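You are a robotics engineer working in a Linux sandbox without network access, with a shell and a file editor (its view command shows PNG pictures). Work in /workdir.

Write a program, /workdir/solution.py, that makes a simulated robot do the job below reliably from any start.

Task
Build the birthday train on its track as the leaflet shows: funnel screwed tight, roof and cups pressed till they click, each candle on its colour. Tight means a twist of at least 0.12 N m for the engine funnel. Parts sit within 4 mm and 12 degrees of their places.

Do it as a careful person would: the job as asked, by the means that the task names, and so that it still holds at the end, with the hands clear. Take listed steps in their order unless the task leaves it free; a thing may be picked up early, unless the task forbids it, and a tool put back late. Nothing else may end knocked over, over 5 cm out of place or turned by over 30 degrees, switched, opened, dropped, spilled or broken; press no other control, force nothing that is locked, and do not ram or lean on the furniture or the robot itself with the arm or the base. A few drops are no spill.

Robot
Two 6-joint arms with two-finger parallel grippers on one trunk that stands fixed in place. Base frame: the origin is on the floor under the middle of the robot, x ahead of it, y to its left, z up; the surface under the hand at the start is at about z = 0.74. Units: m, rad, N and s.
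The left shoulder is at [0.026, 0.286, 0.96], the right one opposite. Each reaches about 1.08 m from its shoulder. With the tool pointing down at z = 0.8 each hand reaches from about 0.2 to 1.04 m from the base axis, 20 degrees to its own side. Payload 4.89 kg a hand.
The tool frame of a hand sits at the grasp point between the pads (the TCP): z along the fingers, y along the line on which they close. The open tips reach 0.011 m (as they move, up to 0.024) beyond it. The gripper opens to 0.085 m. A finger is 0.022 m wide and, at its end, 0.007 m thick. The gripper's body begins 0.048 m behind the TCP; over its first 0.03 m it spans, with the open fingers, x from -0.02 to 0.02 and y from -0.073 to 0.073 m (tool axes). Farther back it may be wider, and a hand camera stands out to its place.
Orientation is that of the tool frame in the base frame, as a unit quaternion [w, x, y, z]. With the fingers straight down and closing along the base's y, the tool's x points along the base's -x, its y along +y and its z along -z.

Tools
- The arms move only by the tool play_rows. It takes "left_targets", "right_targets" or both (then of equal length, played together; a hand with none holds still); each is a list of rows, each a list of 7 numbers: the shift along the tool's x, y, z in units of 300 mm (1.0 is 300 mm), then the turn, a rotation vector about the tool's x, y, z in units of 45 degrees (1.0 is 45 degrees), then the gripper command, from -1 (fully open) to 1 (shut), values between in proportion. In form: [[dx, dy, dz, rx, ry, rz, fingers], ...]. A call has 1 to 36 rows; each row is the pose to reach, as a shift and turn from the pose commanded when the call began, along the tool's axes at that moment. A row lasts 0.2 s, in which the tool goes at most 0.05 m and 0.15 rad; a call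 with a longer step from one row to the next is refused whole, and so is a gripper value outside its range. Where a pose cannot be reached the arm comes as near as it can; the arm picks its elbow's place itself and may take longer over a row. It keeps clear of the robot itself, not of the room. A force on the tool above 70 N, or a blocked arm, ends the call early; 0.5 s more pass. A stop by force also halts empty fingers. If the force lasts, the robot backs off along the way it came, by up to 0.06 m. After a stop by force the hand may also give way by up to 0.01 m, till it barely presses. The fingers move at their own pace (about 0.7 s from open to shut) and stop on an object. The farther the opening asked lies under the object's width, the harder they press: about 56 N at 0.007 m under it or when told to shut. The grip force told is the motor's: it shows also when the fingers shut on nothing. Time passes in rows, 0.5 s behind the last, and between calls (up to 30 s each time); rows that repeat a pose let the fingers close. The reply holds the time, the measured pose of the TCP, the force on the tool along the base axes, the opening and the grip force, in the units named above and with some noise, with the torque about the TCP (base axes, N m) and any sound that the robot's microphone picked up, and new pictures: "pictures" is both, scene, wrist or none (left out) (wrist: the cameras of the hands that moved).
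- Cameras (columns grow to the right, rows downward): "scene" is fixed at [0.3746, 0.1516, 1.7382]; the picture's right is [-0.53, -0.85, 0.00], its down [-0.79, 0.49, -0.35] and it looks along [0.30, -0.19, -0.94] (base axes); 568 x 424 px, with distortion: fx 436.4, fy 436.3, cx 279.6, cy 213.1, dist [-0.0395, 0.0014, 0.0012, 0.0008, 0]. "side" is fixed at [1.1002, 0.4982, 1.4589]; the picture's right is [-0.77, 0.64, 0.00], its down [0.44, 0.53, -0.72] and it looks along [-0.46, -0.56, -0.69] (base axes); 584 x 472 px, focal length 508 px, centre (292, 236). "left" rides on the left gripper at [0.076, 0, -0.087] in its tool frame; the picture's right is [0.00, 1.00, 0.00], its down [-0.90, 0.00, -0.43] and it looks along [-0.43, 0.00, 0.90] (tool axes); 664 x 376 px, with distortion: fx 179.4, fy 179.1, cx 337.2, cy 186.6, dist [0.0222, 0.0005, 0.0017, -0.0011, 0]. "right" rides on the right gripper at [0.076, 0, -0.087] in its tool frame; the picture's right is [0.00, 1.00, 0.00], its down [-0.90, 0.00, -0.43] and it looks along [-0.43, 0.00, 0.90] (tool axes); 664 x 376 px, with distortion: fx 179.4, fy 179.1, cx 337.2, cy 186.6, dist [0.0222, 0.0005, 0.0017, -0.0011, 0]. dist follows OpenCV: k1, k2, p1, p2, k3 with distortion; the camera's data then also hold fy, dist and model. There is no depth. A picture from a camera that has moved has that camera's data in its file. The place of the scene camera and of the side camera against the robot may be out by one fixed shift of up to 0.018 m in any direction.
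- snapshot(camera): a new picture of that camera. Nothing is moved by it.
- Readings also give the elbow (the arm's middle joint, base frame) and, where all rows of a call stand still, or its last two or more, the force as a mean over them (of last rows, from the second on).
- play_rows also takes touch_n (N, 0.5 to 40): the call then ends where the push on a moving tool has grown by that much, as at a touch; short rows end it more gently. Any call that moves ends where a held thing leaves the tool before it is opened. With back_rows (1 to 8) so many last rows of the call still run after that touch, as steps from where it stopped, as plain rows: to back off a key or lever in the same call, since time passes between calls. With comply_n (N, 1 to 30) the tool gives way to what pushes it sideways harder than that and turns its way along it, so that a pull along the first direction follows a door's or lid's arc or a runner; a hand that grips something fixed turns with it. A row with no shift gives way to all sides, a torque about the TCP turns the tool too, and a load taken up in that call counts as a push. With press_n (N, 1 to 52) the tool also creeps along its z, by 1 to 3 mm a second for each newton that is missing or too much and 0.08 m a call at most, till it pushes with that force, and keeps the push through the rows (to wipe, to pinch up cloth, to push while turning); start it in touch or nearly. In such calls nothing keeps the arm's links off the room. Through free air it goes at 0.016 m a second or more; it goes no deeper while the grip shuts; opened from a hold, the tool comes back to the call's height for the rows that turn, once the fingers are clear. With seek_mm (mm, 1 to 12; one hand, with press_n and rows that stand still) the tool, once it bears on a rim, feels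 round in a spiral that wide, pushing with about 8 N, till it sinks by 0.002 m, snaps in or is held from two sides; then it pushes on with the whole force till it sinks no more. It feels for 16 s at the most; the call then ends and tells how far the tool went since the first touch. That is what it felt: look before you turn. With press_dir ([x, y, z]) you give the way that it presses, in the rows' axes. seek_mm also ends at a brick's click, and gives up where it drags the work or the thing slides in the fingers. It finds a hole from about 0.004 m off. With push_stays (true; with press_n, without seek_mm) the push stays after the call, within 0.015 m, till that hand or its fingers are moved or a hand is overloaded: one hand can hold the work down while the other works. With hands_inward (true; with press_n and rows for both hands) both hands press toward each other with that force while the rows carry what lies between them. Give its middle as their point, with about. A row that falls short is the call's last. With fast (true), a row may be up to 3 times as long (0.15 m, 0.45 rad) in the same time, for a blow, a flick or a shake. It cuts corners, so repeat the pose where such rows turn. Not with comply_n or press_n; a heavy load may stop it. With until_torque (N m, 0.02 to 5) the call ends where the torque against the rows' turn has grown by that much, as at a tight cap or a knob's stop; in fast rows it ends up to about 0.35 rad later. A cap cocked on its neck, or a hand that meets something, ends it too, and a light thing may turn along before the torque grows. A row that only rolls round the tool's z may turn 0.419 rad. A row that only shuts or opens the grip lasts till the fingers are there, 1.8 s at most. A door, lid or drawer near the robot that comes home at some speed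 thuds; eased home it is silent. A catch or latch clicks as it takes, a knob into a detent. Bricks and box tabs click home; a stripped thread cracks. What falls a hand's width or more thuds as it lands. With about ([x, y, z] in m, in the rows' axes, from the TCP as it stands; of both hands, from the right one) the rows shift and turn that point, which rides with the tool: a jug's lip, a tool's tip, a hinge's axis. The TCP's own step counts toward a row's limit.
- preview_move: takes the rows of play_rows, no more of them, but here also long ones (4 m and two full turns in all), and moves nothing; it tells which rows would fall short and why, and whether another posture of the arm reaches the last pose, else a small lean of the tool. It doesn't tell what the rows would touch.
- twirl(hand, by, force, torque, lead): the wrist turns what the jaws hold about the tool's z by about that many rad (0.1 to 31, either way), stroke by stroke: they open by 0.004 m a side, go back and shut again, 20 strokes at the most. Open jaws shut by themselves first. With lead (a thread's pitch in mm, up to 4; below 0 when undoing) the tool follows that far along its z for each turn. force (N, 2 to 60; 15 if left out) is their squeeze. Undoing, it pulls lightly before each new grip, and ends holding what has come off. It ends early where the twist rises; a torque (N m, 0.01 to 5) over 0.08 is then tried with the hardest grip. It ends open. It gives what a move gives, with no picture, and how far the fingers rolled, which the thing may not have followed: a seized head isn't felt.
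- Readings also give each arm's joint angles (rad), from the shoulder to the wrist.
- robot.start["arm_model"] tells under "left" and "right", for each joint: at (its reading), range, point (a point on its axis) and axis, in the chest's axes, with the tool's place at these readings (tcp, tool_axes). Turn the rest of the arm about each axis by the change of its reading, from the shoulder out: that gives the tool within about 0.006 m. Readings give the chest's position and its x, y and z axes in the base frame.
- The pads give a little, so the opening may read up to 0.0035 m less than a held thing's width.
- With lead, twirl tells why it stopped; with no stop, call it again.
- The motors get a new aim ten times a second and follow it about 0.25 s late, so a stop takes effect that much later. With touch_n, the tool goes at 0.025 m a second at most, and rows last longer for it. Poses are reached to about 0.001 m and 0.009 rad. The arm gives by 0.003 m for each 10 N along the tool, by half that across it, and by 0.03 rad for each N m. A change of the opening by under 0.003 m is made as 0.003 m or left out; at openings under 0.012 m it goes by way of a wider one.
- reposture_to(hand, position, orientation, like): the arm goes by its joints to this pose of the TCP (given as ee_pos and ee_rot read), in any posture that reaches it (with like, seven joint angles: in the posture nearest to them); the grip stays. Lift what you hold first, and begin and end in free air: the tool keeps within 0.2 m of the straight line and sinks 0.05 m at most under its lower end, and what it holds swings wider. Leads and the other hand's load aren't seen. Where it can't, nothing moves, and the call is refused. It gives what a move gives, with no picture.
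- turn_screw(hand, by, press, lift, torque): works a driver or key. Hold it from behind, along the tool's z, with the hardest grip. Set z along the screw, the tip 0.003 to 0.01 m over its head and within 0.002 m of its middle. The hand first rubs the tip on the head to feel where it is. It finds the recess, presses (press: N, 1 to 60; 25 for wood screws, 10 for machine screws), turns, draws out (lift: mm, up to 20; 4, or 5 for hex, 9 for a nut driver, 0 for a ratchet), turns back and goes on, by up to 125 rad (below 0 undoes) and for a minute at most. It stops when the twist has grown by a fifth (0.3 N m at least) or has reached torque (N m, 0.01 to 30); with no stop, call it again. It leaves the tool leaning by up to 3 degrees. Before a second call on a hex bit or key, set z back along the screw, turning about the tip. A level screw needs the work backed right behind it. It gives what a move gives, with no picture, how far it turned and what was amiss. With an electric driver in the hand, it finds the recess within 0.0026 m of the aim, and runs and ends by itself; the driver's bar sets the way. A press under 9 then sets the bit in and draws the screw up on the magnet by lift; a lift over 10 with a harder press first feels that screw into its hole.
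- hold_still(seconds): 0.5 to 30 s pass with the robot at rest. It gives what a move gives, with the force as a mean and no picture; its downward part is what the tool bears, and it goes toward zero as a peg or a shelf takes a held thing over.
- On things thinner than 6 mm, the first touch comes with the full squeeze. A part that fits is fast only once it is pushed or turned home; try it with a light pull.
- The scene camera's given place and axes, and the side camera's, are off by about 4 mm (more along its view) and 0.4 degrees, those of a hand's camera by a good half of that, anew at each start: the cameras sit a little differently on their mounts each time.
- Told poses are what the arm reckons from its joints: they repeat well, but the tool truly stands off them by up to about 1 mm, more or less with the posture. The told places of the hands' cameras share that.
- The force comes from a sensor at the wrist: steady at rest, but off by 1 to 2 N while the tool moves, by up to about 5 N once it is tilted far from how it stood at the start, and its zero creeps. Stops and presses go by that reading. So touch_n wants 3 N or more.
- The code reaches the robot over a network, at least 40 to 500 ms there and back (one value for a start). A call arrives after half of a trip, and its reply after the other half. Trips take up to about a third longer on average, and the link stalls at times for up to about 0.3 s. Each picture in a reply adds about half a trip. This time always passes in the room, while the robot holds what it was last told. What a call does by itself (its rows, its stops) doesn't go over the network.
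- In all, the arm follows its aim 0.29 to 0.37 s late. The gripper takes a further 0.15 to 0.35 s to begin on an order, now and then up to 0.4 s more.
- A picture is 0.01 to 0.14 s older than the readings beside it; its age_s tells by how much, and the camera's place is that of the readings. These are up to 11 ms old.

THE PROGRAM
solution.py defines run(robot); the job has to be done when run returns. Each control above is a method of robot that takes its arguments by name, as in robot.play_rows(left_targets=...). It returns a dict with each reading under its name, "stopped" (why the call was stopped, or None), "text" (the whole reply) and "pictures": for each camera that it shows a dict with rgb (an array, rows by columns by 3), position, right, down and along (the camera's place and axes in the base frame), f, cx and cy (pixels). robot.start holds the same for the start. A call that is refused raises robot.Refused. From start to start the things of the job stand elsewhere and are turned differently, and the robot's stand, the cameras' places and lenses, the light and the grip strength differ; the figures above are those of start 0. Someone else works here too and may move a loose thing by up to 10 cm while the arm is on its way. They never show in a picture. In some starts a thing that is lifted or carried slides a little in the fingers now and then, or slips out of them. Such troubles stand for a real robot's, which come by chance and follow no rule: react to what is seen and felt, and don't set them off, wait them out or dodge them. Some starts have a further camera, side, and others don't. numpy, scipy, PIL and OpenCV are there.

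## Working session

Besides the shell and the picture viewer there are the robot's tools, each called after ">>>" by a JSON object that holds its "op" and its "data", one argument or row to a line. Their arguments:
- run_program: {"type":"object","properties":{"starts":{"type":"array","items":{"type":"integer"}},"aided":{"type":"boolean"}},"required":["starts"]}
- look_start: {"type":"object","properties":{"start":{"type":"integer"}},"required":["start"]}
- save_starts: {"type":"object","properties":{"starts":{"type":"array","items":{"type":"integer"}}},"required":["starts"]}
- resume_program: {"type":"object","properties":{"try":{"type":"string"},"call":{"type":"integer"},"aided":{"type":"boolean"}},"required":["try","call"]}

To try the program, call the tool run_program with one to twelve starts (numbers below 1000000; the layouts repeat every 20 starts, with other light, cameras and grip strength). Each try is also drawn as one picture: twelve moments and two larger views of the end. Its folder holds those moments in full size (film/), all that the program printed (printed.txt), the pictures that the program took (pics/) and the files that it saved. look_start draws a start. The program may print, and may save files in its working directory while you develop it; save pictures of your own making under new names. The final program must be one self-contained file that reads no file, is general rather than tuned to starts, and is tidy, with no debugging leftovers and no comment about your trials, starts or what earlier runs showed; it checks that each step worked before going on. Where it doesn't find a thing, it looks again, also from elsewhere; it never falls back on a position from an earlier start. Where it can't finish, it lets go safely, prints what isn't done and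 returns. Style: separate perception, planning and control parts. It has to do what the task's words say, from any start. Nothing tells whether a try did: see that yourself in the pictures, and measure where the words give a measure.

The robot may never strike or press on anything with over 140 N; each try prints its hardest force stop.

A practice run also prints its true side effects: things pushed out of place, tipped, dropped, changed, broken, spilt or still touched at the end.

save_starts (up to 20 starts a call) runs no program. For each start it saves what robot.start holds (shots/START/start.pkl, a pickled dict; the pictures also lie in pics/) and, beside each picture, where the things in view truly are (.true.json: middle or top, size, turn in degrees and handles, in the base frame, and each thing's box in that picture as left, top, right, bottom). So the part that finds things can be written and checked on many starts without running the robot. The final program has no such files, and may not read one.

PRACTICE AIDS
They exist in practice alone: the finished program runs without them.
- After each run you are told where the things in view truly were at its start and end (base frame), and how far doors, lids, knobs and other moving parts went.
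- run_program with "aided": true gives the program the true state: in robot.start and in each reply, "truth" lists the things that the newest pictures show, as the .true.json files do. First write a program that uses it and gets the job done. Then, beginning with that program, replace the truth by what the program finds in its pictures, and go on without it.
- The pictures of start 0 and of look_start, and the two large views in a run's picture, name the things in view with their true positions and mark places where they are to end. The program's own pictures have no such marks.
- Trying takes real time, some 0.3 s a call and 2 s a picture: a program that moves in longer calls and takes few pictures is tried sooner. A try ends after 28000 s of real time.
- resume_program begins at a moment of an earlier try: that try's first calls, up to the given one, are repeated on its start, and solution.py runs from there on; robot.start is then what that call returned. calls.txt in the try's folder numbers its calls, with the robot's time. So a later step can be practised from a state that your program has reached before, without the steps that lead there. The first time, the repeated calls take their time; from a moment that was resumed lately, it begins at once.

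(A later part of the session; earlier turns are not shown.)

```bash
cd /workdir; cat src/h_job.py
```

```text
# =============================================================================
# Control: both hands
# =============================================================================

ALL_ROUND = (0, 0), (25 * DEG, -2.3), (30 * DEG, -0.9), (30 * DEG, 0.9), (25 * DEG, 2.3)


class Crew:
    """The two hands, moved so that they keep clear of the things and of each other."""

    def __init__(self, link, world):
        self.world = world
        self.hands = [Hand(link, side) for side in ("left", "right")]

    def obstacles(self, hand):
        return self.world.solids(hand.load) + [(h.shape, h.pose) for h in self.hands if h is not hand]

    def is_clear(self, hand, T, margin=15 * MM):
        return hand.arm.is_clear(T, hand.spread, self.obstacles(hand), margin, hand.load, margin)

    def nearest_hand(self, point):
        return max(self.hands, key=lambda hand: hand.arm.wrist(point, -UP)[0])

    def go(self, hand, goal, look=False):
        return hand.follow(hand.arm.route(hand.pose, goal, hand.spread, self.obstacles(hand), hand.load), look)

    def park(self, *but):
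        for hand in self.hands:
            if hand not in but and not is_within(hand.pose, hand.home, 0.02, 0.3):
                self.go(hand, hand.home)

    def bring(self, hand, T, look=False):
        """Move one hand to a pose, with the other one out of its way."""
        self.park(hand)
        return self.go(hand, T, look)

    def look_at(self, target, hand=None, tilt=0.0, roll=0.0, distance=0.17):
        """A picture of a point, from as near as there is room; the tool tilts away from its camera."""
        hand = hand or self.nearest_hand(target)
        self.park(hand)
        if not hand.load:
            hand.asked_gap = FULL_GAP
        direction = hand.arm.tool_pose(target, -UP, roll)[:3, :3] @ (-np.sin(tilt), 0, np.cos(tilt))
        for extra, back in sorted(itertools.product(np.arange(0, 0.3, 0.02), np.arange(0, 0.2, 0.04)), key=sum):
            T = hand.facing(target - (back, 0, 0), direction, roll, distance + extra)
            if self.is_clear(hand, T, 30 * MM):
                return self.go(hand, T, look=True)
        raise NoRoom("there is no room to look")

    def look_round(self, target, distance):
        """Pictures of a point from above and from all sides where there is room."""
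        views = []
        for tilt, roll in ALL_ROUND:
            with contextlib.suppress(NoRoom):
                views.append(self.look_at(target, None, tilt, roll, distance))
        return views

    def look_from_high(self, hand, x, y, tilt=0.0, roll=0.0):
        hand.asked_gap = FULL_GAP
        T = hand.arm.tool_pose((x, y, TABLE_Z + 0.31), turn([0, -tilt * DEG, 0]) @ -UP, roll)
        return self.bring(hand, T, look=True)

    def two_views(self, hand, hover, variant=0, shift=(0, 0, 0)):
        """Pictures from beside a hover pose and from the pose itself, where the hand then stays."""
        self.park(hand)
        offsets = np.roll([(-50, 45, 0), (-50, -45, 0), (-70, 0, 0), (0, 60, 0), (0, -60, 0), (50, 0, 0)], -variant, 0)
        asides = (raised(shifted(hover, hover[:3, :3] @ offset * (MM, MM, 0) + shift), height)
                  for height in (0.015, 0.04, 0.07, 0.1) for offset in offsets)
        aside = itertools.islice((T for T in asides if self.is_clear(hand, T)), 1)
        return [self.go(hand, T, look=True) for T in [*aside, hover]]


# =============================================================================
# Control: looking round
# =============================================================================

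SURVEY = {"left": [(0.5, 0.22, 0), (0.82, 0.3, 0), (0.72, -0.05, 20)], "right": [(0.5, -0.27, 0), (0.82, -0.35, 0)]}
CALIBRATION = (0, -2.3, 0.17), (30 * DEG, -1.1, 0.15), (0, 0, 0.26), (30 * DEG, 1.1, 0.15), (0, 2.3, 0.17)


class Scout:
    """Takes the pictures from which the world is learnt."""

    def __init__(self, crew, world):
        self.crew, self.world = crew, world

    def survey(self):
        """Find all things, and calibrate the cameras."""
        crew, world = self.crew, self.world
        views = {hand: [crew.look_from_high(hand, *place) for place in SURVEY[hand.side]] for hand in crew.hands}
        world.find_missing(sum(views.values(), []))
        log("survey", world)
        sweep = self.sweep()
        while world.missing() and (view := next(sweep, None)):
            world.find_missing([view])
            log("search", world, None, view)
        if not (world.track.known and world.leaflet.known):
            raise Setback("the track or the leaflet cannot be found")
        for hand in crew.hands[::-1]:
            error = self.calibrate(hand)
            for view in views[hand]:
                view.camera = view.camera @ error
        for thing in world.things:
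            if thing.known and thing is not world.leaflet:
                world.measure([thing], sum(views.values(), []), ROUGHLY)
        for part in world.missing():
            if part.kind.grips:
                with contextlib.suppress(Setback):
                    self.search(part, None)

    def calibrate(self, hand):
        """Correct how the camera sits on the hand, from pictures all round a vehicle; returns the correction."""
        vehicles = [t for t in [self.world.chassis, *self.world.wagons.values()] if t.known]
        vehicles.sort(key=lambda t: np.linalg.norm(t.middle[:2] - (0.55, 0.3 * hand.arm.base[1])))
        for vehicle in vehicles:
            views = [self.crew.look_at(vehicle.middle, hand, *way) for way in CALIBRATION]
            error = self.world.camera_error(vehicle, views)
            log("calibrate", hand, vehicle, views, error)
            if error is not None:
                hand.mount = hand.mount @ error
                return error
            self.world.refresh(views[-1])
        raise Setback(f"the {hand.side} camera cannot be calibrated")

    def read_leaflet(self):
        target = apply(self.world.leaflet.pose, on_leaflet([(260, 50)])[0] * MM)
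        for distance in (0.22, 0.17, 0.27):
            view = self.crew.look_at(target, tilt=35 * DEG, distance=distance)
            orders = self.world.read_leaflet(view)
            log("leaflet", view, orders, self.world)
            if orders:
                return orders
        raise Setback("the leaflet cannot be read")

    def sweep(self):
        """Pictures from all over the table, taken as they are asked for."""
        for roll, x, y in itertools.product((0, 2.4), (0.86, 0.68, 0.48), (-0.42, -0.15, 0.12, 0.38)):
            yield self.crew.look_from_high(self.crew.nearest_hand(np.array([x, y, 1.0])), x, y, 0, roll)

    def search(self, part, near):
        """Look for a lost part, first round a point, then all over the table."""
        crew, world = self.crew, self.world
        distance = 0.15 + part.solid.radius
        if near is not None:
            near = np.array([*near[:2], TABLE_Z + 0.02])
            views = crew.look_round(near, distance)
            for spot in world.sightings(part, views, near, 0.2):
                close = views if np.linalg.norm(spot - near) < 0.04 else crew.look_round(spot, distance)
                if world.find_in_rack(part, close) or world.find_anyhow(part, close, spot):
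                    return
        for spot in world.sightings(part, list(self.sweep()), np.mean(TABLE_AREA, 0), 0.65):
            close = crew.look_round(spot, distance)
            if world.find_in_rack(part, close) or world.find_anyhow(part, close, spot):
                return
        raise Setback(f"the {part.name} is not to be seen")

    def look_at_seat(self, step):
        """Look whether a part is at its seat, and how it sits there."""
        part = step.part
        part.put(step.goal(), step.base)
        views = [self.crew.look_at(part.middle, roll=roll) for roll in (-0.8, 0.8)]
        step.seated = self.world.sits(part, views) and step.finish != "screw"
        if not step.seated and not self.world.measure_loose(part, views):
            part.forget()

    def find_again(self, step):
        """Look for the part of a step that went wrong, first where it was last."""
        part = step.part
        part.forget()
        step.seated = False
        near = part.last_seen
        if near is not None and np.linalg.norm((near - step.goal()[:3, 3])[:2]) < 0.04:
            self.look_at_seat(step)
        if not part.known:
            self.search(part, near)

    def inspect(self, steps):
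        """Look along the finished train; returns the steps whose parts are not in their places."""
        world = self.world
        spots = apply(world.track.pose, np.array([(x, 20, 50) for x in (60, 220, 370)]) * MM)
        views = [self.crew.look_at(spot, distance=0.2) for spot in spots]
        log("inspect", world, steps, views)
        loose = [step for step in steps if not step.part.firm]
        for step in loose:
            step.part.put(step.base.pose @ step.seat, step.base)
        doubtful = [step for step in loose if not world.sits(step.part, views)]
        for step in doubtful:
            self.look_at_seat(step)
        return [step for step in doubtful if not step.seated]


# =============================================================================
# Control: the job
# =============================================================================

ATTEMPTS, MOST_TRANSFERS = 8, 6
FUNNEL_TWIST, FUNNEL_PITCH, FUNNEL_LEAST_TURN = 0.2, 1.0, 10.0


def persist(action, remedy):
    """Do something; after a setback, apply the remedy and try again."""
    for attempt in range(ATTEMPTS):
        try:
            if attempt:
                remedy()
            return action()
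        except Setback as setback:
            print(f"Setback: {setback}")
            log("setback")
    raise Setback("too many setbacks")


class Builder:
    """Carries out the steps of the leaflet."""

    def __init__(self, robot):
        self.link, self.world = Link(robot), World()
        self.crew = Crew(self.link, self.world)
        self.scout = Scout(self.crew, self.world)
        self.planner = Planner(self.world, self.crew.hands)
        self.steps, self.taken_from = [], None

    def build(self):
        self.steps = persist(self.prepare, self.let_go)
        self.work_through()
        for step in persist(lambda: self.scout.inspect(self.steps), self.let_go):
            step.done = False
        self.work_through()

    def prepare(self):
        self.scout.survey()
        return steps_of(self.world, *self.scout.read_leaflet())

    def work_through(self):
        for step in self.steps:
            log("begin", self)
            if not step.done:
                persist(functools.partial(self.carry_out, step), functools.partial(self.recover, step))

    def carry_out(self, step):
        part = step.part
        for _ in range(MOST_TRANSFERS):
            if not part.known:
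                self.scout.find_again(step)
            if not step.seated:
                transfer = self.approach(step)
                self.take(transfer)
                self.deliver(transfer)
        if not step.seated:
            raise Setback(f"the {part.name} gets no nearer to its place")
        if step.finish == "click" and not self.link.clicked:
            self.press_home(part)
        part.firm, step.done = step.finish != "rest", True

    def recover(self, step):
        self.let_go()
        if not step.part.firm:
            self.scout.find_again(step)

    def let_go(self):
        """Lift the hands clear, and put back what they still hold."""
        for hand in self.crew.hands:
            if hand.load and hand.is_gripping:
                hand.rise()
                T = self.taken_from @ inverse(hand.load.local)
                self.crew.bring(hand, raised(T, 0.035))
                hand.feel(raised(T, -8 * MM), 2.5 * MM, 4)
            if hand.load:
                hand.load.put(hand.load.pose)
                hand.load = None
            if hand.pose[2, 3] < CLEAR_Z:
                hand.set_gap(min(max(hand.gap + 8 * MM, hand.asked_gap), FULL_GAP))
                hand.rise()

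    def withdraw(self):
        persist(self.let_go, lambda: None)
        persist(self.crew.park, self.let_go)

    def approach(self, step):
        """Hover over the part and measure it from close by; returns the transfer to make from there."""
        part, world = step.part, self.world
        if any(thing.base is part for thing in world.things):
            raise Setback(f"the {part.name} cannot be moved with parts on it")
        transfer = self.planner.plan(step)
        for variant in range(4):
            hand, spot = transfer.hand, part.middle
            hand.asked_gap = transfer.pick.opening
            views = self.crew.two_views(hand, hand.over(part, transfer.pick.tool), variant)
            world.refresh(views[-1])
            seen = world.measure_loose(part, views)
            log("pick", part, views, seen, world)
            if not seen and np.linalg.norm(part.middle - spot) < 5 * MM:
                raise Setback(f"the {part.name} is not where it was")
            transfer = self.planner.plan(step)
            if seen and transfer.hand is hand and hand.is_above(transfer.pick.tool):
                return transfer
        raise Setback(f"the {part.name} cannot be approached")

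    def take(self, transfer):
        hand, hold, part = transfer.hand, transfer.pick, transfer.step.part
        hand.asked_gap = hold.opening
        hand.follow([hand.over(part, hold.tool, 8 * MM)])
        if hand.feel(hold.tool, 5 * MM, 6):
            self.planner.snags.append(hold.tool[:3, 1])
            raise Setback(f"the fingers met something on the way to the {part.name}")
        hand.set_gap(max(transfer.grasp.width - 9 * MM, 0))
        log("grip", hand, transfer)
        held = hold.tool @ inverse(transfer.grasp.tool)
        widest = transfer.grasp.width if is_within(held, hold.part, np.inf, 1 * DEG) else hold.opening - 6 * MM
        if not transfer.grasp.width - 2.5 * MM < hand.gap < widest + 2.5 * MM:
            raise Setback(f"the {part.name} is not between the fingers")
        across = hand.pose[:3, 1]
        part.put(shifted(held, across * (across @ (hand.pose - hold.tool)[:3, 3])), hand)
        hand.load, self.taken_from, self.planner.snags = part, hold.part, []
        hand.follow([raised(hand.pose, hold.lift)])
        self.link.clicked = False

    def deliver(self, transfer):
        """Put the held part in its place, let go, and check that it sits."""
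        step, hand = transfer.step, transfer.hand
        part, turned = step.part, inverse(step.goal()) @ transfer.place.part

        def seated():
            return step.goal() @ turned @ inverse(part.local)

        for attempt in range(3):
            if self.aim(transfer, raised(seated(), transfer.place.lift), attempt):
                hand.move(raised(seated(), transfer.place.lift - 9 * MM))
                if self.insert(hand, step, seated(), 3 + 2 * attempt) and (step.finish != "screw" or self.screw(hand)):
                    break
                hand.follow([raised(seated(), transfer.place.lift)])
            else:
                self.world.refresh(self.crew.look_at(step.goal()[:3, 3], hand, distance=0.27))
        else:
            raise Setback(f"the {part.name} does not go in")
        hand.load = None
        part.put(step.goal() @ turned, step.base)
        step.seated = part.firm = step.finish == "screw" or (step.finish == "click" and self.link.clicked)
        hand.set_gap(max(transfer.place.opening, hand.gap + 4 * MM))
        view = hand.follow([hand.over(part, hand.pose)], look=True)
        step.seated = part.firm or self.world.sits(part, [view])
        if not step.base and (not step.seated or transfer.pick.part[2, 2] < 0.98):
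            part.forget()
        elif not step.seated:
            raise Setback(f"the {part.name} does not sit in its place")

    def aim(self, transfer, hover, variant):
        """Hover over the seat, and measure it and the part in the fingers; tells whether the seat was seen."""
        step, hand, world = transfer.step, transfer.hand, self.world
        if not step.base:
            world.measure_held(step.part, self.crew.bring(hand, hover, look=True), transfer.grasp)
            return True
        views = self.crew.two_views(hand, hover, variant, -0.05 * step.goal()[:3, 0] * bool(step.ahead))
        if not world.measure_held(step.part, views[-1], transfer.grasp):
            raise Setback(f"the {step.part.name} does not sit well in the fingers")
        seen = world.measure(step.references, views, ON_TABLE, step.goal()[:3, 3])
        log("target", step, views, seen, world)
        return seen

    def insert(self, hand, step, seated, seek_mm):
        """Lower the part until it sits, feeling for the hole if it catches; tells whether it sits."""
        def height():
            return hand.pose[2, 3] - seated[2, 3]

        remedies = [{}, {"seek_mm": seek_mm}] if step.base and not step.part.kind.coupling else []
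        sure = 3 * MM if remedies and step.finish == "rest" else step.play
        while True:
            before = height()
            hand.feel(raised(seated, -step.play), 2.5 * MM, 5)
            log("felt", hand, seated)
            stuck = height() > before - 1.5 * MM
            if height() < sure or (stuck and not remedies):
                return height() < step.play and np.linalg.norm((hand.pose - seated)[:2, 3]) < 4.5 * MM
            if stuck:
                hand.press(8, **remedies.pop(0))
                log("sought", hand, seated)

    def press_home(self, part):
        """Press on a part with shut fingers, ever harder, until it clicks."""
        hand, touch = self.planner.pressing(part)
        hand.set_gap(0)
        self.crew.bring(hand, raised(touch, 8 * MM))
        hand.move(raised(touch, 8 * MM))
        hand.feel(raised(touch, -3 * MM), 2.5 * MM, 4)
        log("felt", hand, touch)
        direction = -UP
        for force in (12, 20, 28, 36, 44, 52):
            if not self.link.clicked:
                hand.press(force, direction)
                log("pressed", hand, touch)
                direction = direction + 0.5 * hand.force * (1, 1, 0) / force
        hand.follow([raised(touch, 15 * MM)])
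        if not self.link.clicked:
            raise Setback(f"the {part.name} does not click")

    def screw(self, hand):
        """Screw the held part on; tells whether it came tight. If it jams early or never grips, it is undone."""
        total = 0.0
        for _ in range(3):
            rolled, tight = hand.twirl(28, FUNNEL_PITCH, FUNNEL_TWIST)
            log("twirled", hand, hand.pose)
            total += rolled
            if tight:
                break
        if tight and total > FUNNEL_LEAST_TURN:
            return True
        hand.twirl(-25, -FUNNEL_PITCH, 2 * FUNNEL_TWIST)
        hand.set_gap(hand.load.kind.grips[0].width * MM - 9 * MM)
        return False


def run(robot):
    builder = Builder(robot)
    for stage in (builder.build, builder.withdraw):
        try:
            stage()
        except Setback as setback:
            print(f"Giving up: {setback}")
    undone = [step.part.name for step in builder.steps if not step.done] if builder.steps else ["the whole train"]
    print(f"Not done: {', '.join(undone)}" if undone else "Done: the train is built")
```

```bash
cd /workdir; cat src/b_shapes.py src/f_planning.py
```

```text
# Every part has its origin at the bottom, with x toward the rear of the train.

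def running_gear(half_length, axles, colour):
    """Wheels, the eye in front and the pin behind."""
    end = half_length + 12
    tongue = np.vstack([arc((-end, 0), 7.4, 90, 270, 9), [(-half_length, -7.4), (-half_length, 7.4)]])
    pieces = [prism(tongue, 15.3, 20.7, "wood", smooth=True),
              lathe([(3.9, 15.3), (3.9, 20.7)], HOLE, (-end, 0), sides=16),
              box(half_length, end + 6.9, -6.8, 6.8, 8, 13.5, "wood"),
              lathe([(3, 13.5), (3, 25.4), (1.7, 26.9)], "wood", (end, 0), sides=12)]
    for x, s in itertools.product(axles, (-1, 1)):
        rim = [(9.7, s * 18.9), (10.4, s * 19.7), (10.4, s * 22.7), (9.7, s * 23.5)]
        pieces += [lathe(rim, colour, (x, 10.5), "y", 16),
                   lathe([(3, s * 17), (3, s * 24.5)], "wood", (x, 10.5), "y", 8)]
    return pieces


def wagon_pieces(colour):
    return [box(-28, 28, -17, 17, 8, 28, colour),
            lathe([(9.2, 17), (9.2, 28)], HOLE)] + running_gear(28, (-16, 16), "white")


def chassis_pieces():
    return [box(-49.7, 49.7, -16.7, 16.7, 8.8, 21.7, "black"),
            square_post([(5.1, 21.7), (5.1, 49.6), (3.6, 51.6)], "wood", -22),
            lathe([(3, 51.6), (3, 61.4)], "steel", (-22, 0), sides=12),
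            square_post([(5.1, 21.7), (5.1, 59.3), (3.6, 61.3)], "wood", 32),
            lathe([(3, 61.3), (3, 67), (2.2, 68)], "wood", (32, 0), sides=12),
            ] + running_gear(50, (-34, 0, 34), "red")


def boiler_pieces():
    barrel = np.vstack([arc((0, 15.15), 16.45, -67, 67, 9), arc((0, 15.15), 16.45, 113, 247, 9)])
    return [prism(barrel, -27.7, 34.7, "red", "x", True),
            square_post([(5.3, 0), (5.3, 30.3)], HOLE),
            lathe([(5.45, 30.3), (5.45, 34.8), (2.45, 37.8)], "brass", (24, 0), sides=16),
            lathe([(7.8, -29.8), (7.8, -27.7)], "brass", (0, 15.15), "x", 16)]


def cab_pieces():
    window = rounded_rectangle(-8.1, 8.1, 18.4, 34.8, 2.5)
    return [prism(rounded_rectangle(-16.9, 16.9, -16.9, 16.9, 1.5), 0, 40.1, "blue", smooth=True),
            square_post([(5.35, 0), (5.35, 40.1)], HOLE),
            ] + [prism(window, s * 16, s * 17, "cream", axis, True) for axis in "xy" for s in (-1, 1)]


def roof_pieces():
    return [prism(rounded_rectangle(-21, 21, -21, 21, 1.5), 0, 8, "red", smooth=True),
            square_post([(20.5, 8), (13.5, 15)], "red"),
            lathe([(3.4, 0), (3.4, 7.5)], HOLE, sides=12)]


def funnel_pieces():
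    return [lathe([(8.85, 0), (8.85, 12.4)], "black"),
            lathe([(8.85, 12.4), (12.7, 21.5), (12.7, 29.25)], "black")]


def cup_pieces():
    return [lathe([(7.75, 0), (8.75, 1), (8.75, 10.8)], "brass"),
            lathe([(13.5, 10.8), (13.5, 18.65)], "brass"),
            lathe([(6.7, 3), (6.7, 18.65)], HOLE), lathe([(6.7, 18.3), (7.05, 18.65)], HOLE)]


def candle_pieces(colour):
    return [lathe([(5.1, 0), (5.9, 0.8), (5.9, 63.6), (1.5, 70)], colour, sides=16)]


def sun_pieces():
    middle = (0, 66.3)
    tips, dips = arc(middle, 25.6, 90, 450, 11), arc(middle, 18.8, 72, 432, 11)
    outlines = [rectangle(-9.85, 9.85, 0, 60)] + [[middle, dips[k], tips[k], dips[k + 1]] for k in range(10)]
    return [prism(outline, -3.8, 3.8, "orange", "y") for outline in outlines]


def number_pieces():
    outlines = [rectangle(-9.65, 9.65, 0, 30), rectangle(-0.9, 9.65, 30, 92), rectangle(-28.85, 18.6, 44.55, 54),
                [(-28.85, 54), (-18.1, 54), (-0.9, 79.8), (-0.9, 92), (-4, 92)]]
    return [prism(outline, -3.7, 3.7, "green", "y") for outline in outlines]


TRACK_SLOTS = [(112, 54.9, 11), (300.5, 54.9, 11)]
CANDLE_HOLES = [(x, 0, 5) for x in (-63, -21, 21, 63)]
FIGURE_HOLES = [(x, 0, 5) for x in (-35, 35)]


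def track_pieces():
    """The origin is under the buffer's pin."""
    strips = [(-37.45, -24.6, "wood"), (-24.6, -17.1, "groove"), (-17.1, 17.1, "wood"),
              (17.1, 24.6, "groove"), (24.6, 69.8, "wood")]
    return [box(-14, 462, y0, y1, 0, 13.95, material) for y0, y1, material in strips] + [
        box(-14, 462, 39.8, 69.8, 13.95, 25, "maple"),
        box(-11.6, 6.5, -9.75, 9.75, 13.95, 25, "red"),
        lathe([(3, 25), (3, 36.6), (1.7, 38.1)], "wood", sides=12),
    ] + [box(x - 10.3, x + 10.3, y - 4.3, y + 4.3, z, 25, HOLE) for x, y, z in TRACK_SLOTS]


def candle_rack_pieces():
    return [prism(rounded_rectangle(-84.6, 84.6, -21.9, 21.9, 3), 0, 23, "wood", smooth=True)] + [
        lathe([(6.85, z), (6.85, 23)], HOLE, (x, y), sides=16) for x, y, z in CANDLE_HOLES]


def figure_rack_pieces():
    return [prism(rounded_rectangle(-64.8, 64.8, -17.9, 17.9, 3), 0, 23.2, "wood", smooth=True)] + [
        box(x - 11, x + 11, -4.5, 4.5, z, 23.2, HOLE) for x, _, z in FIGURE_HOLES]


LEAFLET_LEAN = turn([-30.4 * DEG, 0, 0])
LEAFLET_WAGONS = [(321, 41), (347, 41), (373, 41), (399, 41)]
LEAFLET_FIGURES = [(143, 68), (199, 62)]


def on_leaflet(outline, behind=0.0):
    return ring(outline, behind, "y") @ LEAFLET_LEAN.T


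def print_pieces():
    """The two large pictures of the finished train, by which the leaflet is found."""
    outlines = rectangle(263.3, 418.5, 28.9, 64.6), [(99, 42), (243, 22), (251, 45), (108, 64)]
    return [Piece([on_leaflet(outline, -0.2), on_leaflet(outline)], "print") for outline in outlines]


def leaflet_pieces():
    """The sheet and the room that its stand takes behind it."""
    sheet = rectangle(-4, 438, 0, 313)
    return [Piece([on_leaflet(sheet), on_leaflet(sheet, 15)], "paper"),
            prism([(3, 0), (190, 0), (110, 182)], 0, 434, "paper", "x")]


@dataclass(frozen=True)
class Grip:
    """The pads close along `axis` on a point of a part; their tips pass it by `depth` (mm)."""
    point: tuple
    axis: str
    width: float
    depth: float
    penalty: float = 0.0


class Kind:
    """What all things of one sort share; `turns` is the order of their symmetry about z."""

    def __init__(self, pieces, colour, turns=1, grips=(), falls=(), coupling=0):
        self.coupling = coupling * MM
        self.solid, self.colour, self.turns, self.grips = Solid(pieces), colour, turns, grips
        coloured = np.vstack([piece.rings.reshape(-1, 3) for piece in pieces if piece.material == colour])
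        self.heart = (coloured.min(0) + coloured.max(0)) / 2
        self.symmetries = [pose(rotation=turn_z(2 * np.pi * k / turns)) for k in range(turns)]
        self.rests = [np.eye(4)] + [self.solid.resting_on(down) for down in falls]


ROUND = 24
THIN = 10 * MM
SIDES, ENDS, TOP = [(0, 1, 0), (0, -1, 0)], [(1, 0, 0), (-1, 0, 0)], [(0, 0, 1)]
WAGON_COLOURS = ("pink", "teal", "yellow", "purple")

TRACK = Kind(track_pieces(), "wood")
LEAFLET = Kind(leaflet_pieces(), "paper")
LEAFLET_PRINTS = Solid(print_pieces())
CANDLE_RACK = Kind(candle_rack_pieces(), "wood", 2)
FIGURE_RACK = Kind(figure_rack_pieces(), "wood", 2)
CHASSIS_GRIPS = [Grip((0, 0, 15), "y", 47, 5)] + [
    Grip(post, axis, 10.2, 8, 2) for post in ((-22, 0, 38), (32, 0, 46)) for axis in "xy"]
BOILER_GRIPS = [Grip((3, 0, 15), "y", 33, 7), Grip((2.7, 0, 15), "x", 64, 7, 1.5)] + [
    Grip((x, 0, 15), "y", 33, 7, 2) for x in (-17, 24)]
WAGON_GRIPS = [Grip((0, 0, 15), "y", 47, 5), Grip((0, 0, 25), "y", 34, 2, 2)] + [
    Grip((0, y, z), "x", 56, 2, 3) for y in (-15, 15) for z in (11, 25)]
CAB_GRIPS = [Grip((0, 0, 28), "y", 34, 9), Grip((0, 0, 15), "y", 34, 6, 1.5)]
ROOF_GRIPS = [Grip((0, 0, 5), "y", 42, 2.5), Grip((0, 0, 5), "y", 42, 0.8, 1)]
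FUNNEL_GRIPS = [Grip((0, 0, 25), "y", 25.6, 6), Grip((0, 0, 6), "y", 17.7, 4, 2)]
CUP_GRIPS = [Grip((0, 0, 15), "y", 27, 2), Grip((0, 0, 5), "y", 17.5, 3, 2)]
CANDLE_GRIPS = [Grip((0, 0, 52), "y", 12, 8)]
SUN_GRIPS = [Grip((0, 0, 70), "y", 8, 8), Grip((0, 0, 66), "x", 48.7, 11, 1.5)] + [
    Grip((0, 1.3, z), "x", width, 2, 4) for z, width in ((12, 19.7), (30, 19.7), (58.4, 48.7), (74.2, 48.7))]
NUMBER_GRIPS = [Grip((2, 0, 74), "y", 8, 8), Grip((-5.1, 0, 49), "x", 47.5, 7, 2.5)] + [
    Grip((x, y, z), "x", width, 2, 4) for x, z, width in ((0, 15, 19.3), (-5.1, 49, 47.5)) for y in (-1.3, 1.3)]

CHASSIS = Kind(chassis_pieces(), "black", 1, CHASSIS_GRIPS, SIDES, 62)
BOILER = Kind(boiler_pieces(), "red", 1, BOILER_GRIPS, SIDES + ENDS + TOP)
CAB = Kind(cab_pieces(), "blue", 4, CAB_GRIPS, ENDS[:1] + TOP)
ROOF = Kind(roof_pieces(), "red", 4, ROOF_GRIPS, ENDS[:1] + TOP)
FUNNEL = Kind(funnel_pieces(), "black", ROUND, FUNNEL_GRIPS, ENDS[:1] + TOP)
CUP = Kind(cup_pieces(), "brass", ROUND, CUP_GRIPS, [(1, 0, 0), (1, 0, 0.4)] + TOP)
SUN = Kind(sun_pieces(), "orange", 2, SUN_GRIPS, SIDES[:1])
NUMBER = Kind(number_pieces(), "green", 1, NUMBER_GRIPS, SIDES)
WAGONS = {colour: Kind(wagon_pieces(colour), colour, 1, WAGON_GRIPS, SIDES + TOP, 40) for colour in WAGON_COLOURS}
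CANDLES = {colour: Kind(candle_pieces(colour), colour, ROUND, CANDLE_GRIPS, ENDS[:1]) for colour in WAGON_COLOURS}


# =============================================================================
# Planning: reach, routes and grasps
# =============================================================================

FULL_GAP = 0.085
MAX_ROLL = 2.9
MAX_TILT = 62 * DEG
LINK_RADIUS = 0.065
PAD_WIDTH = 0.022
SKEW_PENALTY = 15


class Setback(Exception):
    """Something did not go as it should; the step can be tried again."""


class NoRoom(Setback):
    """A move was not begun, since things are in its way."""


class Arm:
    """The reach of a six-joint arm. A tool pose is also given by position, direction and roll."""

    def __init__(self, model, chest):
        points, axes = apply(chest, model["point"]), np.array(model["axis"]) @ chest[:3, :3].T
        self.base = points[0]
        self.span = sum(np.linalg.norm(np.cross(points[b] - points[a], axes[1])) for a, b in ((1, 3), (3, 4)))
        self.offset = (points[6] - points[0]) @ axes[1]
        self.link = abs((points[6] - points[4]) @ axes[5])
        self.hand_length = abs((apply(chest, model["tcp"]) - points[5]) @ axes[6])

    def wrist(self, position, direction):
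        """The reach that is left, the direction of the wrist's link, and the wrist's two first joints."""
        centre = position - self.hand_length * direction
        x, y, z = centre - self.base
        radial = np.sqrt(max(x * x + y * y - self.offset ** 2, 1e-6))
        pan = np.arctan2(y, x) - np.arctan2(self.offset, radial)
        out, across = np.array([np.cos(pan), np.sin(pan), 0]), np.array([-np.sin(pan), np.cos(pan), 0])
        link = unit((direction @ out) * UP - direction[2] * out)
        joint = centre - self.link * link
        slack = self.span - np.hypot(radial - self.link * link @ out, z - self.link * link[2])
        return slack, link, np.array([joint, joint - self.offset * across])

    def slack_and_roll(self, T):
        slack, link, _ = self.wrist(T[:3, 3], T[:3, 2])
        return slack, np.arctan2(-link @ T[:3, 1], -link @ T[:3, 0])

    def tool_pose(self, position, direction=-UP, roll=0.0):
        """The pose, drawn in toward the shoulder as far as it takes to reach it."""
        position = np.array(position, float)
        for _ in range(4):
            slack, link, _ = self.wrist(position, direction)
            if slack > 3 * MM:
                break
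            position += unit((self.base - position) * (1, 1, 0)) * (6 * MM - slack)
        x = turn(-roll * direction) @ -link
        return pose(position, np.column_stack([x, np.cross(direction, x), direction]))

    def within_reach(self, T):
        return self.tool_pose(T[:3, 3], T[:3, 2], self.slack_and_roll(T)[1])

    def between(self, A, B, step):
        """Poses from A (left out) to B that do not cross the stop of the last joint."""
        rolls = [self.slack_and_roll(T)[1] for T in (A, B)]
        swing = abs(rolls[1] - rolls[0]) + angle_between(A[:3, 2], B[:3, 2])
        count = 1 + int(max(np.linalg.norm(B[:3, 3] - A[:3, 3]), swing / 7) / step)
        poses = []
        for share in np.linspace(0, 1, count + 1)[1:]:
            mix = A + share * (B - A)
            poses.append(self.tool_pose(mix[:3, 3], unit(mix[:3, 2]), rolls[0] + share * (rolls[1] - rolls[0])))
        return poses

    def is_clear(self, T, gap, obstacles, margin, load=None, floor=1.5 * MM):
        """Whether the arm reaches a pose, with hand, wrist and load away from everything."""
        slack, _, joints = self.wrist(T[:3, 3], T[:3, 2])
        if slack < 2 * MM or joints[:, 2].min() < TABLE_Z + 0.1 + LINK_RADIUS:
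            return False
        if any(solid.is_near(apply(inverse(P), joints), LINK_RADIUS) for solid, P in obstacles if solid.radius > 0.15):
            return False
        moving = [(hand_shape(round(gap / MM)), T)] + ([(load.solid, T @ load.local)] if load else [])
        return not any(lowest(solid, P) < TABLE_Z + floor or touches(solid, P, obstacles, margin) for solid, P in moving)

    def route(self, start, goal, gap, obstacles, load=None):
        """The corners of the lowest clear way up, across and down. An empty hand stays above any loose thing."""
        far = np.linalg.norm((goal - start)[:2, 3]) > 0.12
        floor = 0.085 if far and not load else 0.012
        levels = min(start[2, 3], goal[2, 3]) + np.array([0, 0.02, 0.04, 0.06, 0.09, 0.12, 0.16, 0.22, 0.3])
        for margin, back, level in itertools.product((14 * MM, 4 * MM), (0, 0.15), levels):
            A, B = (raised(T, max(level - T[2, 3], 0)) for T in (start, goal))
            corners = [A] + [shifted(T, (-back, 0, 0)) for T in (A, B) if back] + [B]
            across = (T for a, b in zip(corners, corners[1:]) for T in self.between(a, b, 0.02))
            upright = self.between(start, A, 0.02)[:-1] + self.between(B, goal, 0.02)
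            if (all(self.is_clear(T, gap, obstacles, margin, load, floor) for T in across)
                    and all(self.is_clear(T, gap, obstacles, 0, load, 0) for T in upright)):
                return corners + [goal]
        raise NoRoom("there is no clear way for the hand")


class Grasp:
    """The tool's pose in a part's frame.

    A skew grasp gets a part out of a tight spot; the pads then turn it into the `settled` grasp.
    """

    def __init__(self, solid, grip, tool, penalty):
        self.solid, self.grip, self.tool, self.penalty = solid, grip, tool, penalty
        self.width, self.settled = grip.width * MM, self

    def skewed(self, yaw, lean):
        spin = (yaw * UP + lean * np.cross(self.tool[:3, 1], UP)) * DEG
        tool = nudged(self.tool, np.r_[0, 0, 0, spin], np.array(self.grip.point) * MM)
        grasp = Grasp(self.solid, self.grip, tool, self.penalty + SKEW_PENALTY + abs(yaw) / 4 + lean ** 2 / 25)
        angle = np.linalg.norm(spin)
        grasp.width, grasp.settled = self.width / np.cos(angle) + PAD_WIDTH * np.tan(angle), self
        return grasp

    @property
    def pivot(self):
        """The middle of the pads' contact, in the tool frame."""
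        return apply(inverse(self.tool), np.array(self.grip.point) * MM)

    def is_sound(self):
        """Whether nothing else of the part stands in the way of the closing fingers."""
        return not touches(hand_shape(round(self.width / MM) + 3), self.tool, [(self.solid, np.eye(4))], 0.1 * MM)


@functools.lru_cache(None)
def grasps_of(kind):
    """Each grip from all sides: with the pads' middle, with a corner as it may take near the table, or skew."""
    grasps = []
    skews = list(itertools.product((0,) if kind.turns == ROUND else (0, -16, 16, -32, 32), (0, -10, 10, -18, 18)))[1:]
    for grip, angle, side in itertools.product(kind.grips, np.arange(0, 360, 10) * DEG, (1, -1)):
        k = "xyz".index(grip.axis)
        y = side * np.eye(3)[k]
        z = turn(y * angle) @ np.eye(3)[(k + 1) % 3]
        axes = np.column_stack([np.cross(y, z), y, z])
        for aside, depth, penalty in (-8.5, min(grip.depth, 2), 4), (8.5, min(grip.depth, 2), 4), (0, grip.depth, 0):
            position = (grip.point + axes @ (aside, 0, depth)) * MM - tip_of(grip.width * MM) * z
            grasps.append(Grasp(kind.solid, grip, pose(position, axes), grip.penalty + penalty))
        if grip.penalty < 2:
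            grasps += [grasps[-1].skewed(*skew) for skew in skews]
    return sorted(grasps, key=lambda grasp: grasp.penalty)


def backed(tool, height):
    """A tool pose drawn up by some height, in the plane of its pads."""
    up = UP - tool[:3, 1] * tool[2, 1]
    return shifted(tool, height * up / up[2])


def clear_height(solid, T, obstacles):
    """How far a part has to rise to be free of what it sits in."""
    return next((h for h in np.arange(2, 100, 2) * MM if not touches(solid, raised(T, h), obstacles, 0.1 * MM)), 0.1)


@dataclass
class Hold:
    """One way to hold a part where it is or will be: `part` is its pose, turned within its symmetry."""
    cost: float
    part: np.ndarray
    tool: np.ndarray
    lift: float
    opening: float = 0.0


class Station:
    """A pose of a part, and the ways in which the hands can hold it there; to be turned, only along its axis."""

    def __init__(self, part, T, obstacles, plays, turned=False):
        self.part, self.obstacles, self.plays, self.turned = part, obstacles, plays, turned
        self.poses = T @ np.array(part.kind.symmetries)
        self.options, self.checked, self.snags = {}, {}, ()

    def lift(self):
        return clear_height(self.part.solid, self.poses[0], self.obstacles) + 14 * MM

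    def holds(self, hand, grasp):
        """The holds within reach, cheapest first."""
        key = hand, grasp
        if key not in self.options:
            holds = []
            tools = self.poses @ grasp.tool
            tilts = np.arccos(np.clip(-tools[:, 2, 2], -1, 1))
            steep = (tilts < MAX_TILT) & (np.abs(tools[:, 2, 1]) < 0.7)
            steep &= not self.turned or np.abs(grasp.tool[:2, 2:]).max() < 1 * MM
            for T, tool, tilt in zip(self.poses[steep], tools[steep], tilts[steep]):
                slack, roll = hand.arm.slack_and_roll(raised(tool, self.lift))
                if slack > 4 * MM and abs(roll) < MAX_ROLL:
                    cost = (tilt / (20 * DEG)) ** 2 + 2 * max(-tool[2, 0], 0) + 0.05 * roll ** 2
                    cost += 20 * max(0.04 - slack, 0) - slack - 0.5 * hand.is_above(tool) + 20 * tool[2, 1] ** 2
                    cost += 3 * sum(abs(tool[:3, 1] @ across) > 0.87 for across in self.snags)
                    holds.append(Hold(cost, T, tool, self.lift))
            self.options[key] = sorted(holds, key=lambda hold: hold.cost)
        return self.options[key]

    def least_cost(self, hand, grasp):
        """A lower bound, as far as is known yet, of what holding with a grasp costs."""
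        hold = self.checked.get((hand, grasp), next(iter(self.holds(hand, grasp)), None))
        return hold.cost if hold else np.inf

    def clear_hold(self, hand, grasp):
        """The cheapest hold with room for the open fingers, or None."""
        key = hand, grasp
        if key not in self.checked:
            tries = [(hold.cost + penalty, hold, grasp.width + 2 * play, margin)
                     for hold in self.holds(hand, grasp) for play, margin, penalty in self.plays]
            self.checked[key] = next((Hold(cost, hold.part, hold.tool, hold.lift, gap)
                                      for cost, hold, gap, margin in sorted(tries, key=lambda t: t[0])
                                      if self.has_room(hand.arm, hold, grasp.width, gap, margin)), None)
        return self.checked[key]

    def has_room(self, arm, hold, width, gap, margin):
        way = [(backed(hold.tool, h), g) for h, g in ((0, gap), (0, width), (0.02, gap), (self.lift, gap))]
        return (gap <= FULL_GAP and all(arm.is_clear(T, g, self.obstacles, margin) for T, g in way)
                and not any(touches(hand_shape(round(gap / MM)), backed(hold.tool, h), [(self.part.solid, hold.part)], MM)
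                            for h in (0, 0.01, 0.02)))


@dataclass
class Step:
    """A part goes to a `seat` on a base or the table; a vehicle's eye goes over the pin of the one `ahead`.

    A part that stops less than `play` above its seat has not caught on a rim.
    """
    part: Thing
    base: Thing
    seat: np.ndarray
    play: float = 7 * MM
    finish: str = "rest"
    ahead: Thing = None
    seated: bool = False
    done: bool = False

    @property
    def references(self):
        return [thing for thing in (self.base, self.ahead) if thing]

    def goal(self):
        seat = self.seat.copy()
        if self.ahead:
            pin = apply(inverse(self.base.pose) @ self.ahead.pose, (self.ahead.kind.coupling, 0, 0))
            coupled = pin[0] + self.part.kind.coupling
            seat[:2, 3] = np.clip(seat[0, 3], coupled - 0.25 * MM, coupled + 0.25 * MM), 0.6 * pin[1]
        return self.base.pose @ seat if self.base else seat


def at(*point_mm):
    return pose(np.array(point_mm) * MM)


def steps_of(world, wagon_colours, figure_colours):
    """The steps of the leaflet, in its order."""
    track, chassis = world.track, world.chassis
    wagons = [world.wagons[colour] for colour in wagon_colours]
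    steps = [Step(chassis, track, at(62, 0, 11), 2 * MM),
             Step(world.cab, chassis, at(32, 0, 22), 5 * MM, "slide"),
             Step(world.boiler, chassis, at(-22, 0, 22), 5 * MM, "slide"),
             Step(world.funnel, chassis, at(-22, 0, 52.3), 4.5 * MM, "screw"),
             Step(world.roof, chassis, at(32, 0, 62), 3.5 * MM, "click")]
    steps += [Step(wagon, track, at(164 + 80 * k, 0, 11), 2 * MM, ahead=ahead)
              for k, (wagon, ahead) in enumerate(zip(wagons, [chassis] + wagons))]
    steps += [Step(cup, wagon, at(0, 0, 17.2), 4 * MM, "click") for cup, wagon in zip(world.cups, wagons)]
    steps += [Step(world.candles[colour], cup, at(0, 0, 3)) for colour, cup in zip(wagon_colours, world.cups)]
    figures = [Step(world.figures[colour], track, at(*slot), 9 * MM) for colour, slot in zip(figure_colours, TRACK_SLOTS)]
    return steps + figures[::-1]


@dataclass
class Transfer:
    """One hand takes a part and carries out a step with it."""
    cost: float
    step: Step
    hand: object
    grasp: Grasp
    pick: Hold
    place: Hold


class Planner:
    """Chooses hand and grasp, with a stopover where no one grasp serves at both ends."""

    # The play of the open fingers, the margin to other things, and what such a tight fit costs.
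    TAKING = (9 * MM, 6 * MM, 0.0), (5 * MM, 3 * MM, 0.7), (3 * MM, 1 * MM, 2.5)
    LEAVING = (4 * MM, 1.2 * MM, 0.0), (2.5 * MM, 0.8 * MM, 1.0)

    def __init__(self, world, hands):
        self.world, self.hands = world, hands
        self.snags = []  # The lines along which the open fingers met something at the present part.

    def station(self, step, plays):
        return Station(step.part, step.goal(), self.world.solids(step.part), plays, step.finish == "screw")

    def direct(self, source, target, step, limit, skew):
        """The cheapest transfer from one station to another with a single grasp, if it costs under a limit."""
        best = None
        for penalty, grasps in itertools.groupby(grasps_of(step.part.kind), lambda grasp: grasp.penalty):
            if penalty - 1 > limit or (penalty > SKEW_PENALTY and not skew):
                break
            pairs = [(source.least_cost(hand, grasp) + target.least_cost(hand, grasp.settled) + penalty, hand, grasp)
                     for grasp in grasps for hand in self.hands if source.least_cost(hand, grasp) < limit]
            for bound, hand, grasp in sorted(pairs, key=lambda pair: pair[0]):
                pick = bound < limit and grasp.is_sound and source.clear_hold(hand, grasp)
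                place = pick and target.clear_hold(hand, grasp.settled)
                if place and pick.cost + place.cost + penalty < limit:
                    limit = pick.cost + place.cost + penalty
                    best = Transfer(limit, step, hand, grasp.settled, pick, place)
        return best

    def pressing(self, part):
        """A hand, and the pose in which its shut fingertips touch the top of a part."""
        top, others = apply(part.pose, (0, 0, part.solid.high[2])), self.world.solids(part)
        for tilt, hand in itertools.product((0, 10, 20), sorted(self.hands, key=lambda h: np.linalg.norm(h.pose[:3, 3] - top))):
            direction = -UP + np.tan(tilt * DEG) * unit((top - hand.arm.base) * (1, 1, 0))
            for roll in (hand.arm.slack_and_roll(hand.pose)[1], 0, 0.8, -0.8, 1.6, -1.6):
                T = hand.arm.tool_pose(top - tip_of(0) * unit(direction), unit(direction), roll)
                if (np.linalg.norm(apply(T, (0, 0, tip_of(0))) - top) < 1 * MM
                        and all(hand.arm.is_clear(raised(T, h), 0, others, 1 * MM) for h in (0, 15 * MM))):
                    return hand, T
        raise Setback(f"the {part.name} cannot be pressed")

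    def free_spot(self, part, near):
        """A roomy place on the table near a point."""
        spots = np.array(list(itertools.product(np.arange(0.4, 0.8, 0.02), np.arange(-0.4, 0.41, 0.02), [TABLE_Z + 0.01])))
        room = np.min([solid.distance(apply(inverse(T), spots)) for solid, T in self.world.solids(part)], axis=0)
        rank = np.linalg.norm(spots[:, :2] - near, axis=1) + 8 * np.maximum(part.solid.radius + 0.045 - room, 0)
        return spots[rank.argmin()]

    def stopovers(self, part):
        """Steps that only put a part down, the upright ones first, each with what that costs."""
        world, kind = self.world, part.kind
        if part in world.figures.values():
            seats = [(world.track, at(*slot)) for slot in TRACK_SLOTS]
            seats += [(rack, at(*hole)) for rack, (contents, holes) in world.racks.items()
                      if part in contents and rack.known for hole in holes]
            for base, seat in seats:
                step = Step(part, base, seat, 9 * MM)
                if all(np.linalg.norm((f.pose - step.goal())[:3, 3]) > 0.02 for f in world.figures.values() if f.known):
                    yield 2 if base is world.track else 8, step
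        spots = {tuple(self.free_spot(part, (0.58, y))) for y in (0, np.clip(part.middle[1], -0.2, 0.2))}
        for rest in sorted(kind.rests, key=lambda rest: -rest[2, 2]):
            height, lying = highest(part.solid, rest), rest[2, 2] < 0.98
            if rest[2, 2] > part.pose[2, 2] - 0.5 and height < 0.075:
                for spot in sorted(spots):
                    for T in list(poses_at(kind, rest, spot))[::2]:
                        yield 10 if height > 0.069 else 6 if lying else 3, Step(part, None, raised(T, 4 * MM * lying))

    def plan(self, step):
        """The first transfer of the cheapest chain that carries out a step."""
        part = step.part
        target = self.station(step, self.LEAVING)
        stopovers = functools.cache(lambda: [(*pair, self.station(pair[1], self.TAKING)) for pair in self.stopovers(part)])

        def chain(source, least_upright, limit):
            skew = source is start
            best = self.direct(source, target, step, limit, skew and part.kind.grips[0].width * MM < THIN)
            limit = best.cost if best else limit
            for extra, stopover, station in stopovers() if limit > 6 else ():
                upright = stopover.seat[2, 2]
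                first = upright > least_upright and self.direct(source, station, stopover, limit - extra, skew)
                rest = first and chain(station, upright + 0.1, limit - extra - first.cost)
                if rest:
                    first.cost = limit = first.cost + extra + rest.cost
                    best = first
            return best

        start = Station(part, part.pose, self.world.solids(part), self.TAKING)
        start.snags = self.snags
        for most in (SKEW_PENALTY, 3 * SKEW_PENALTY, np.inf):
            transfer = chain(start, -2, most)
            if transfer:
                return transfer
        raise Setback(f"no grasp brings the {part.name} to its place")
```

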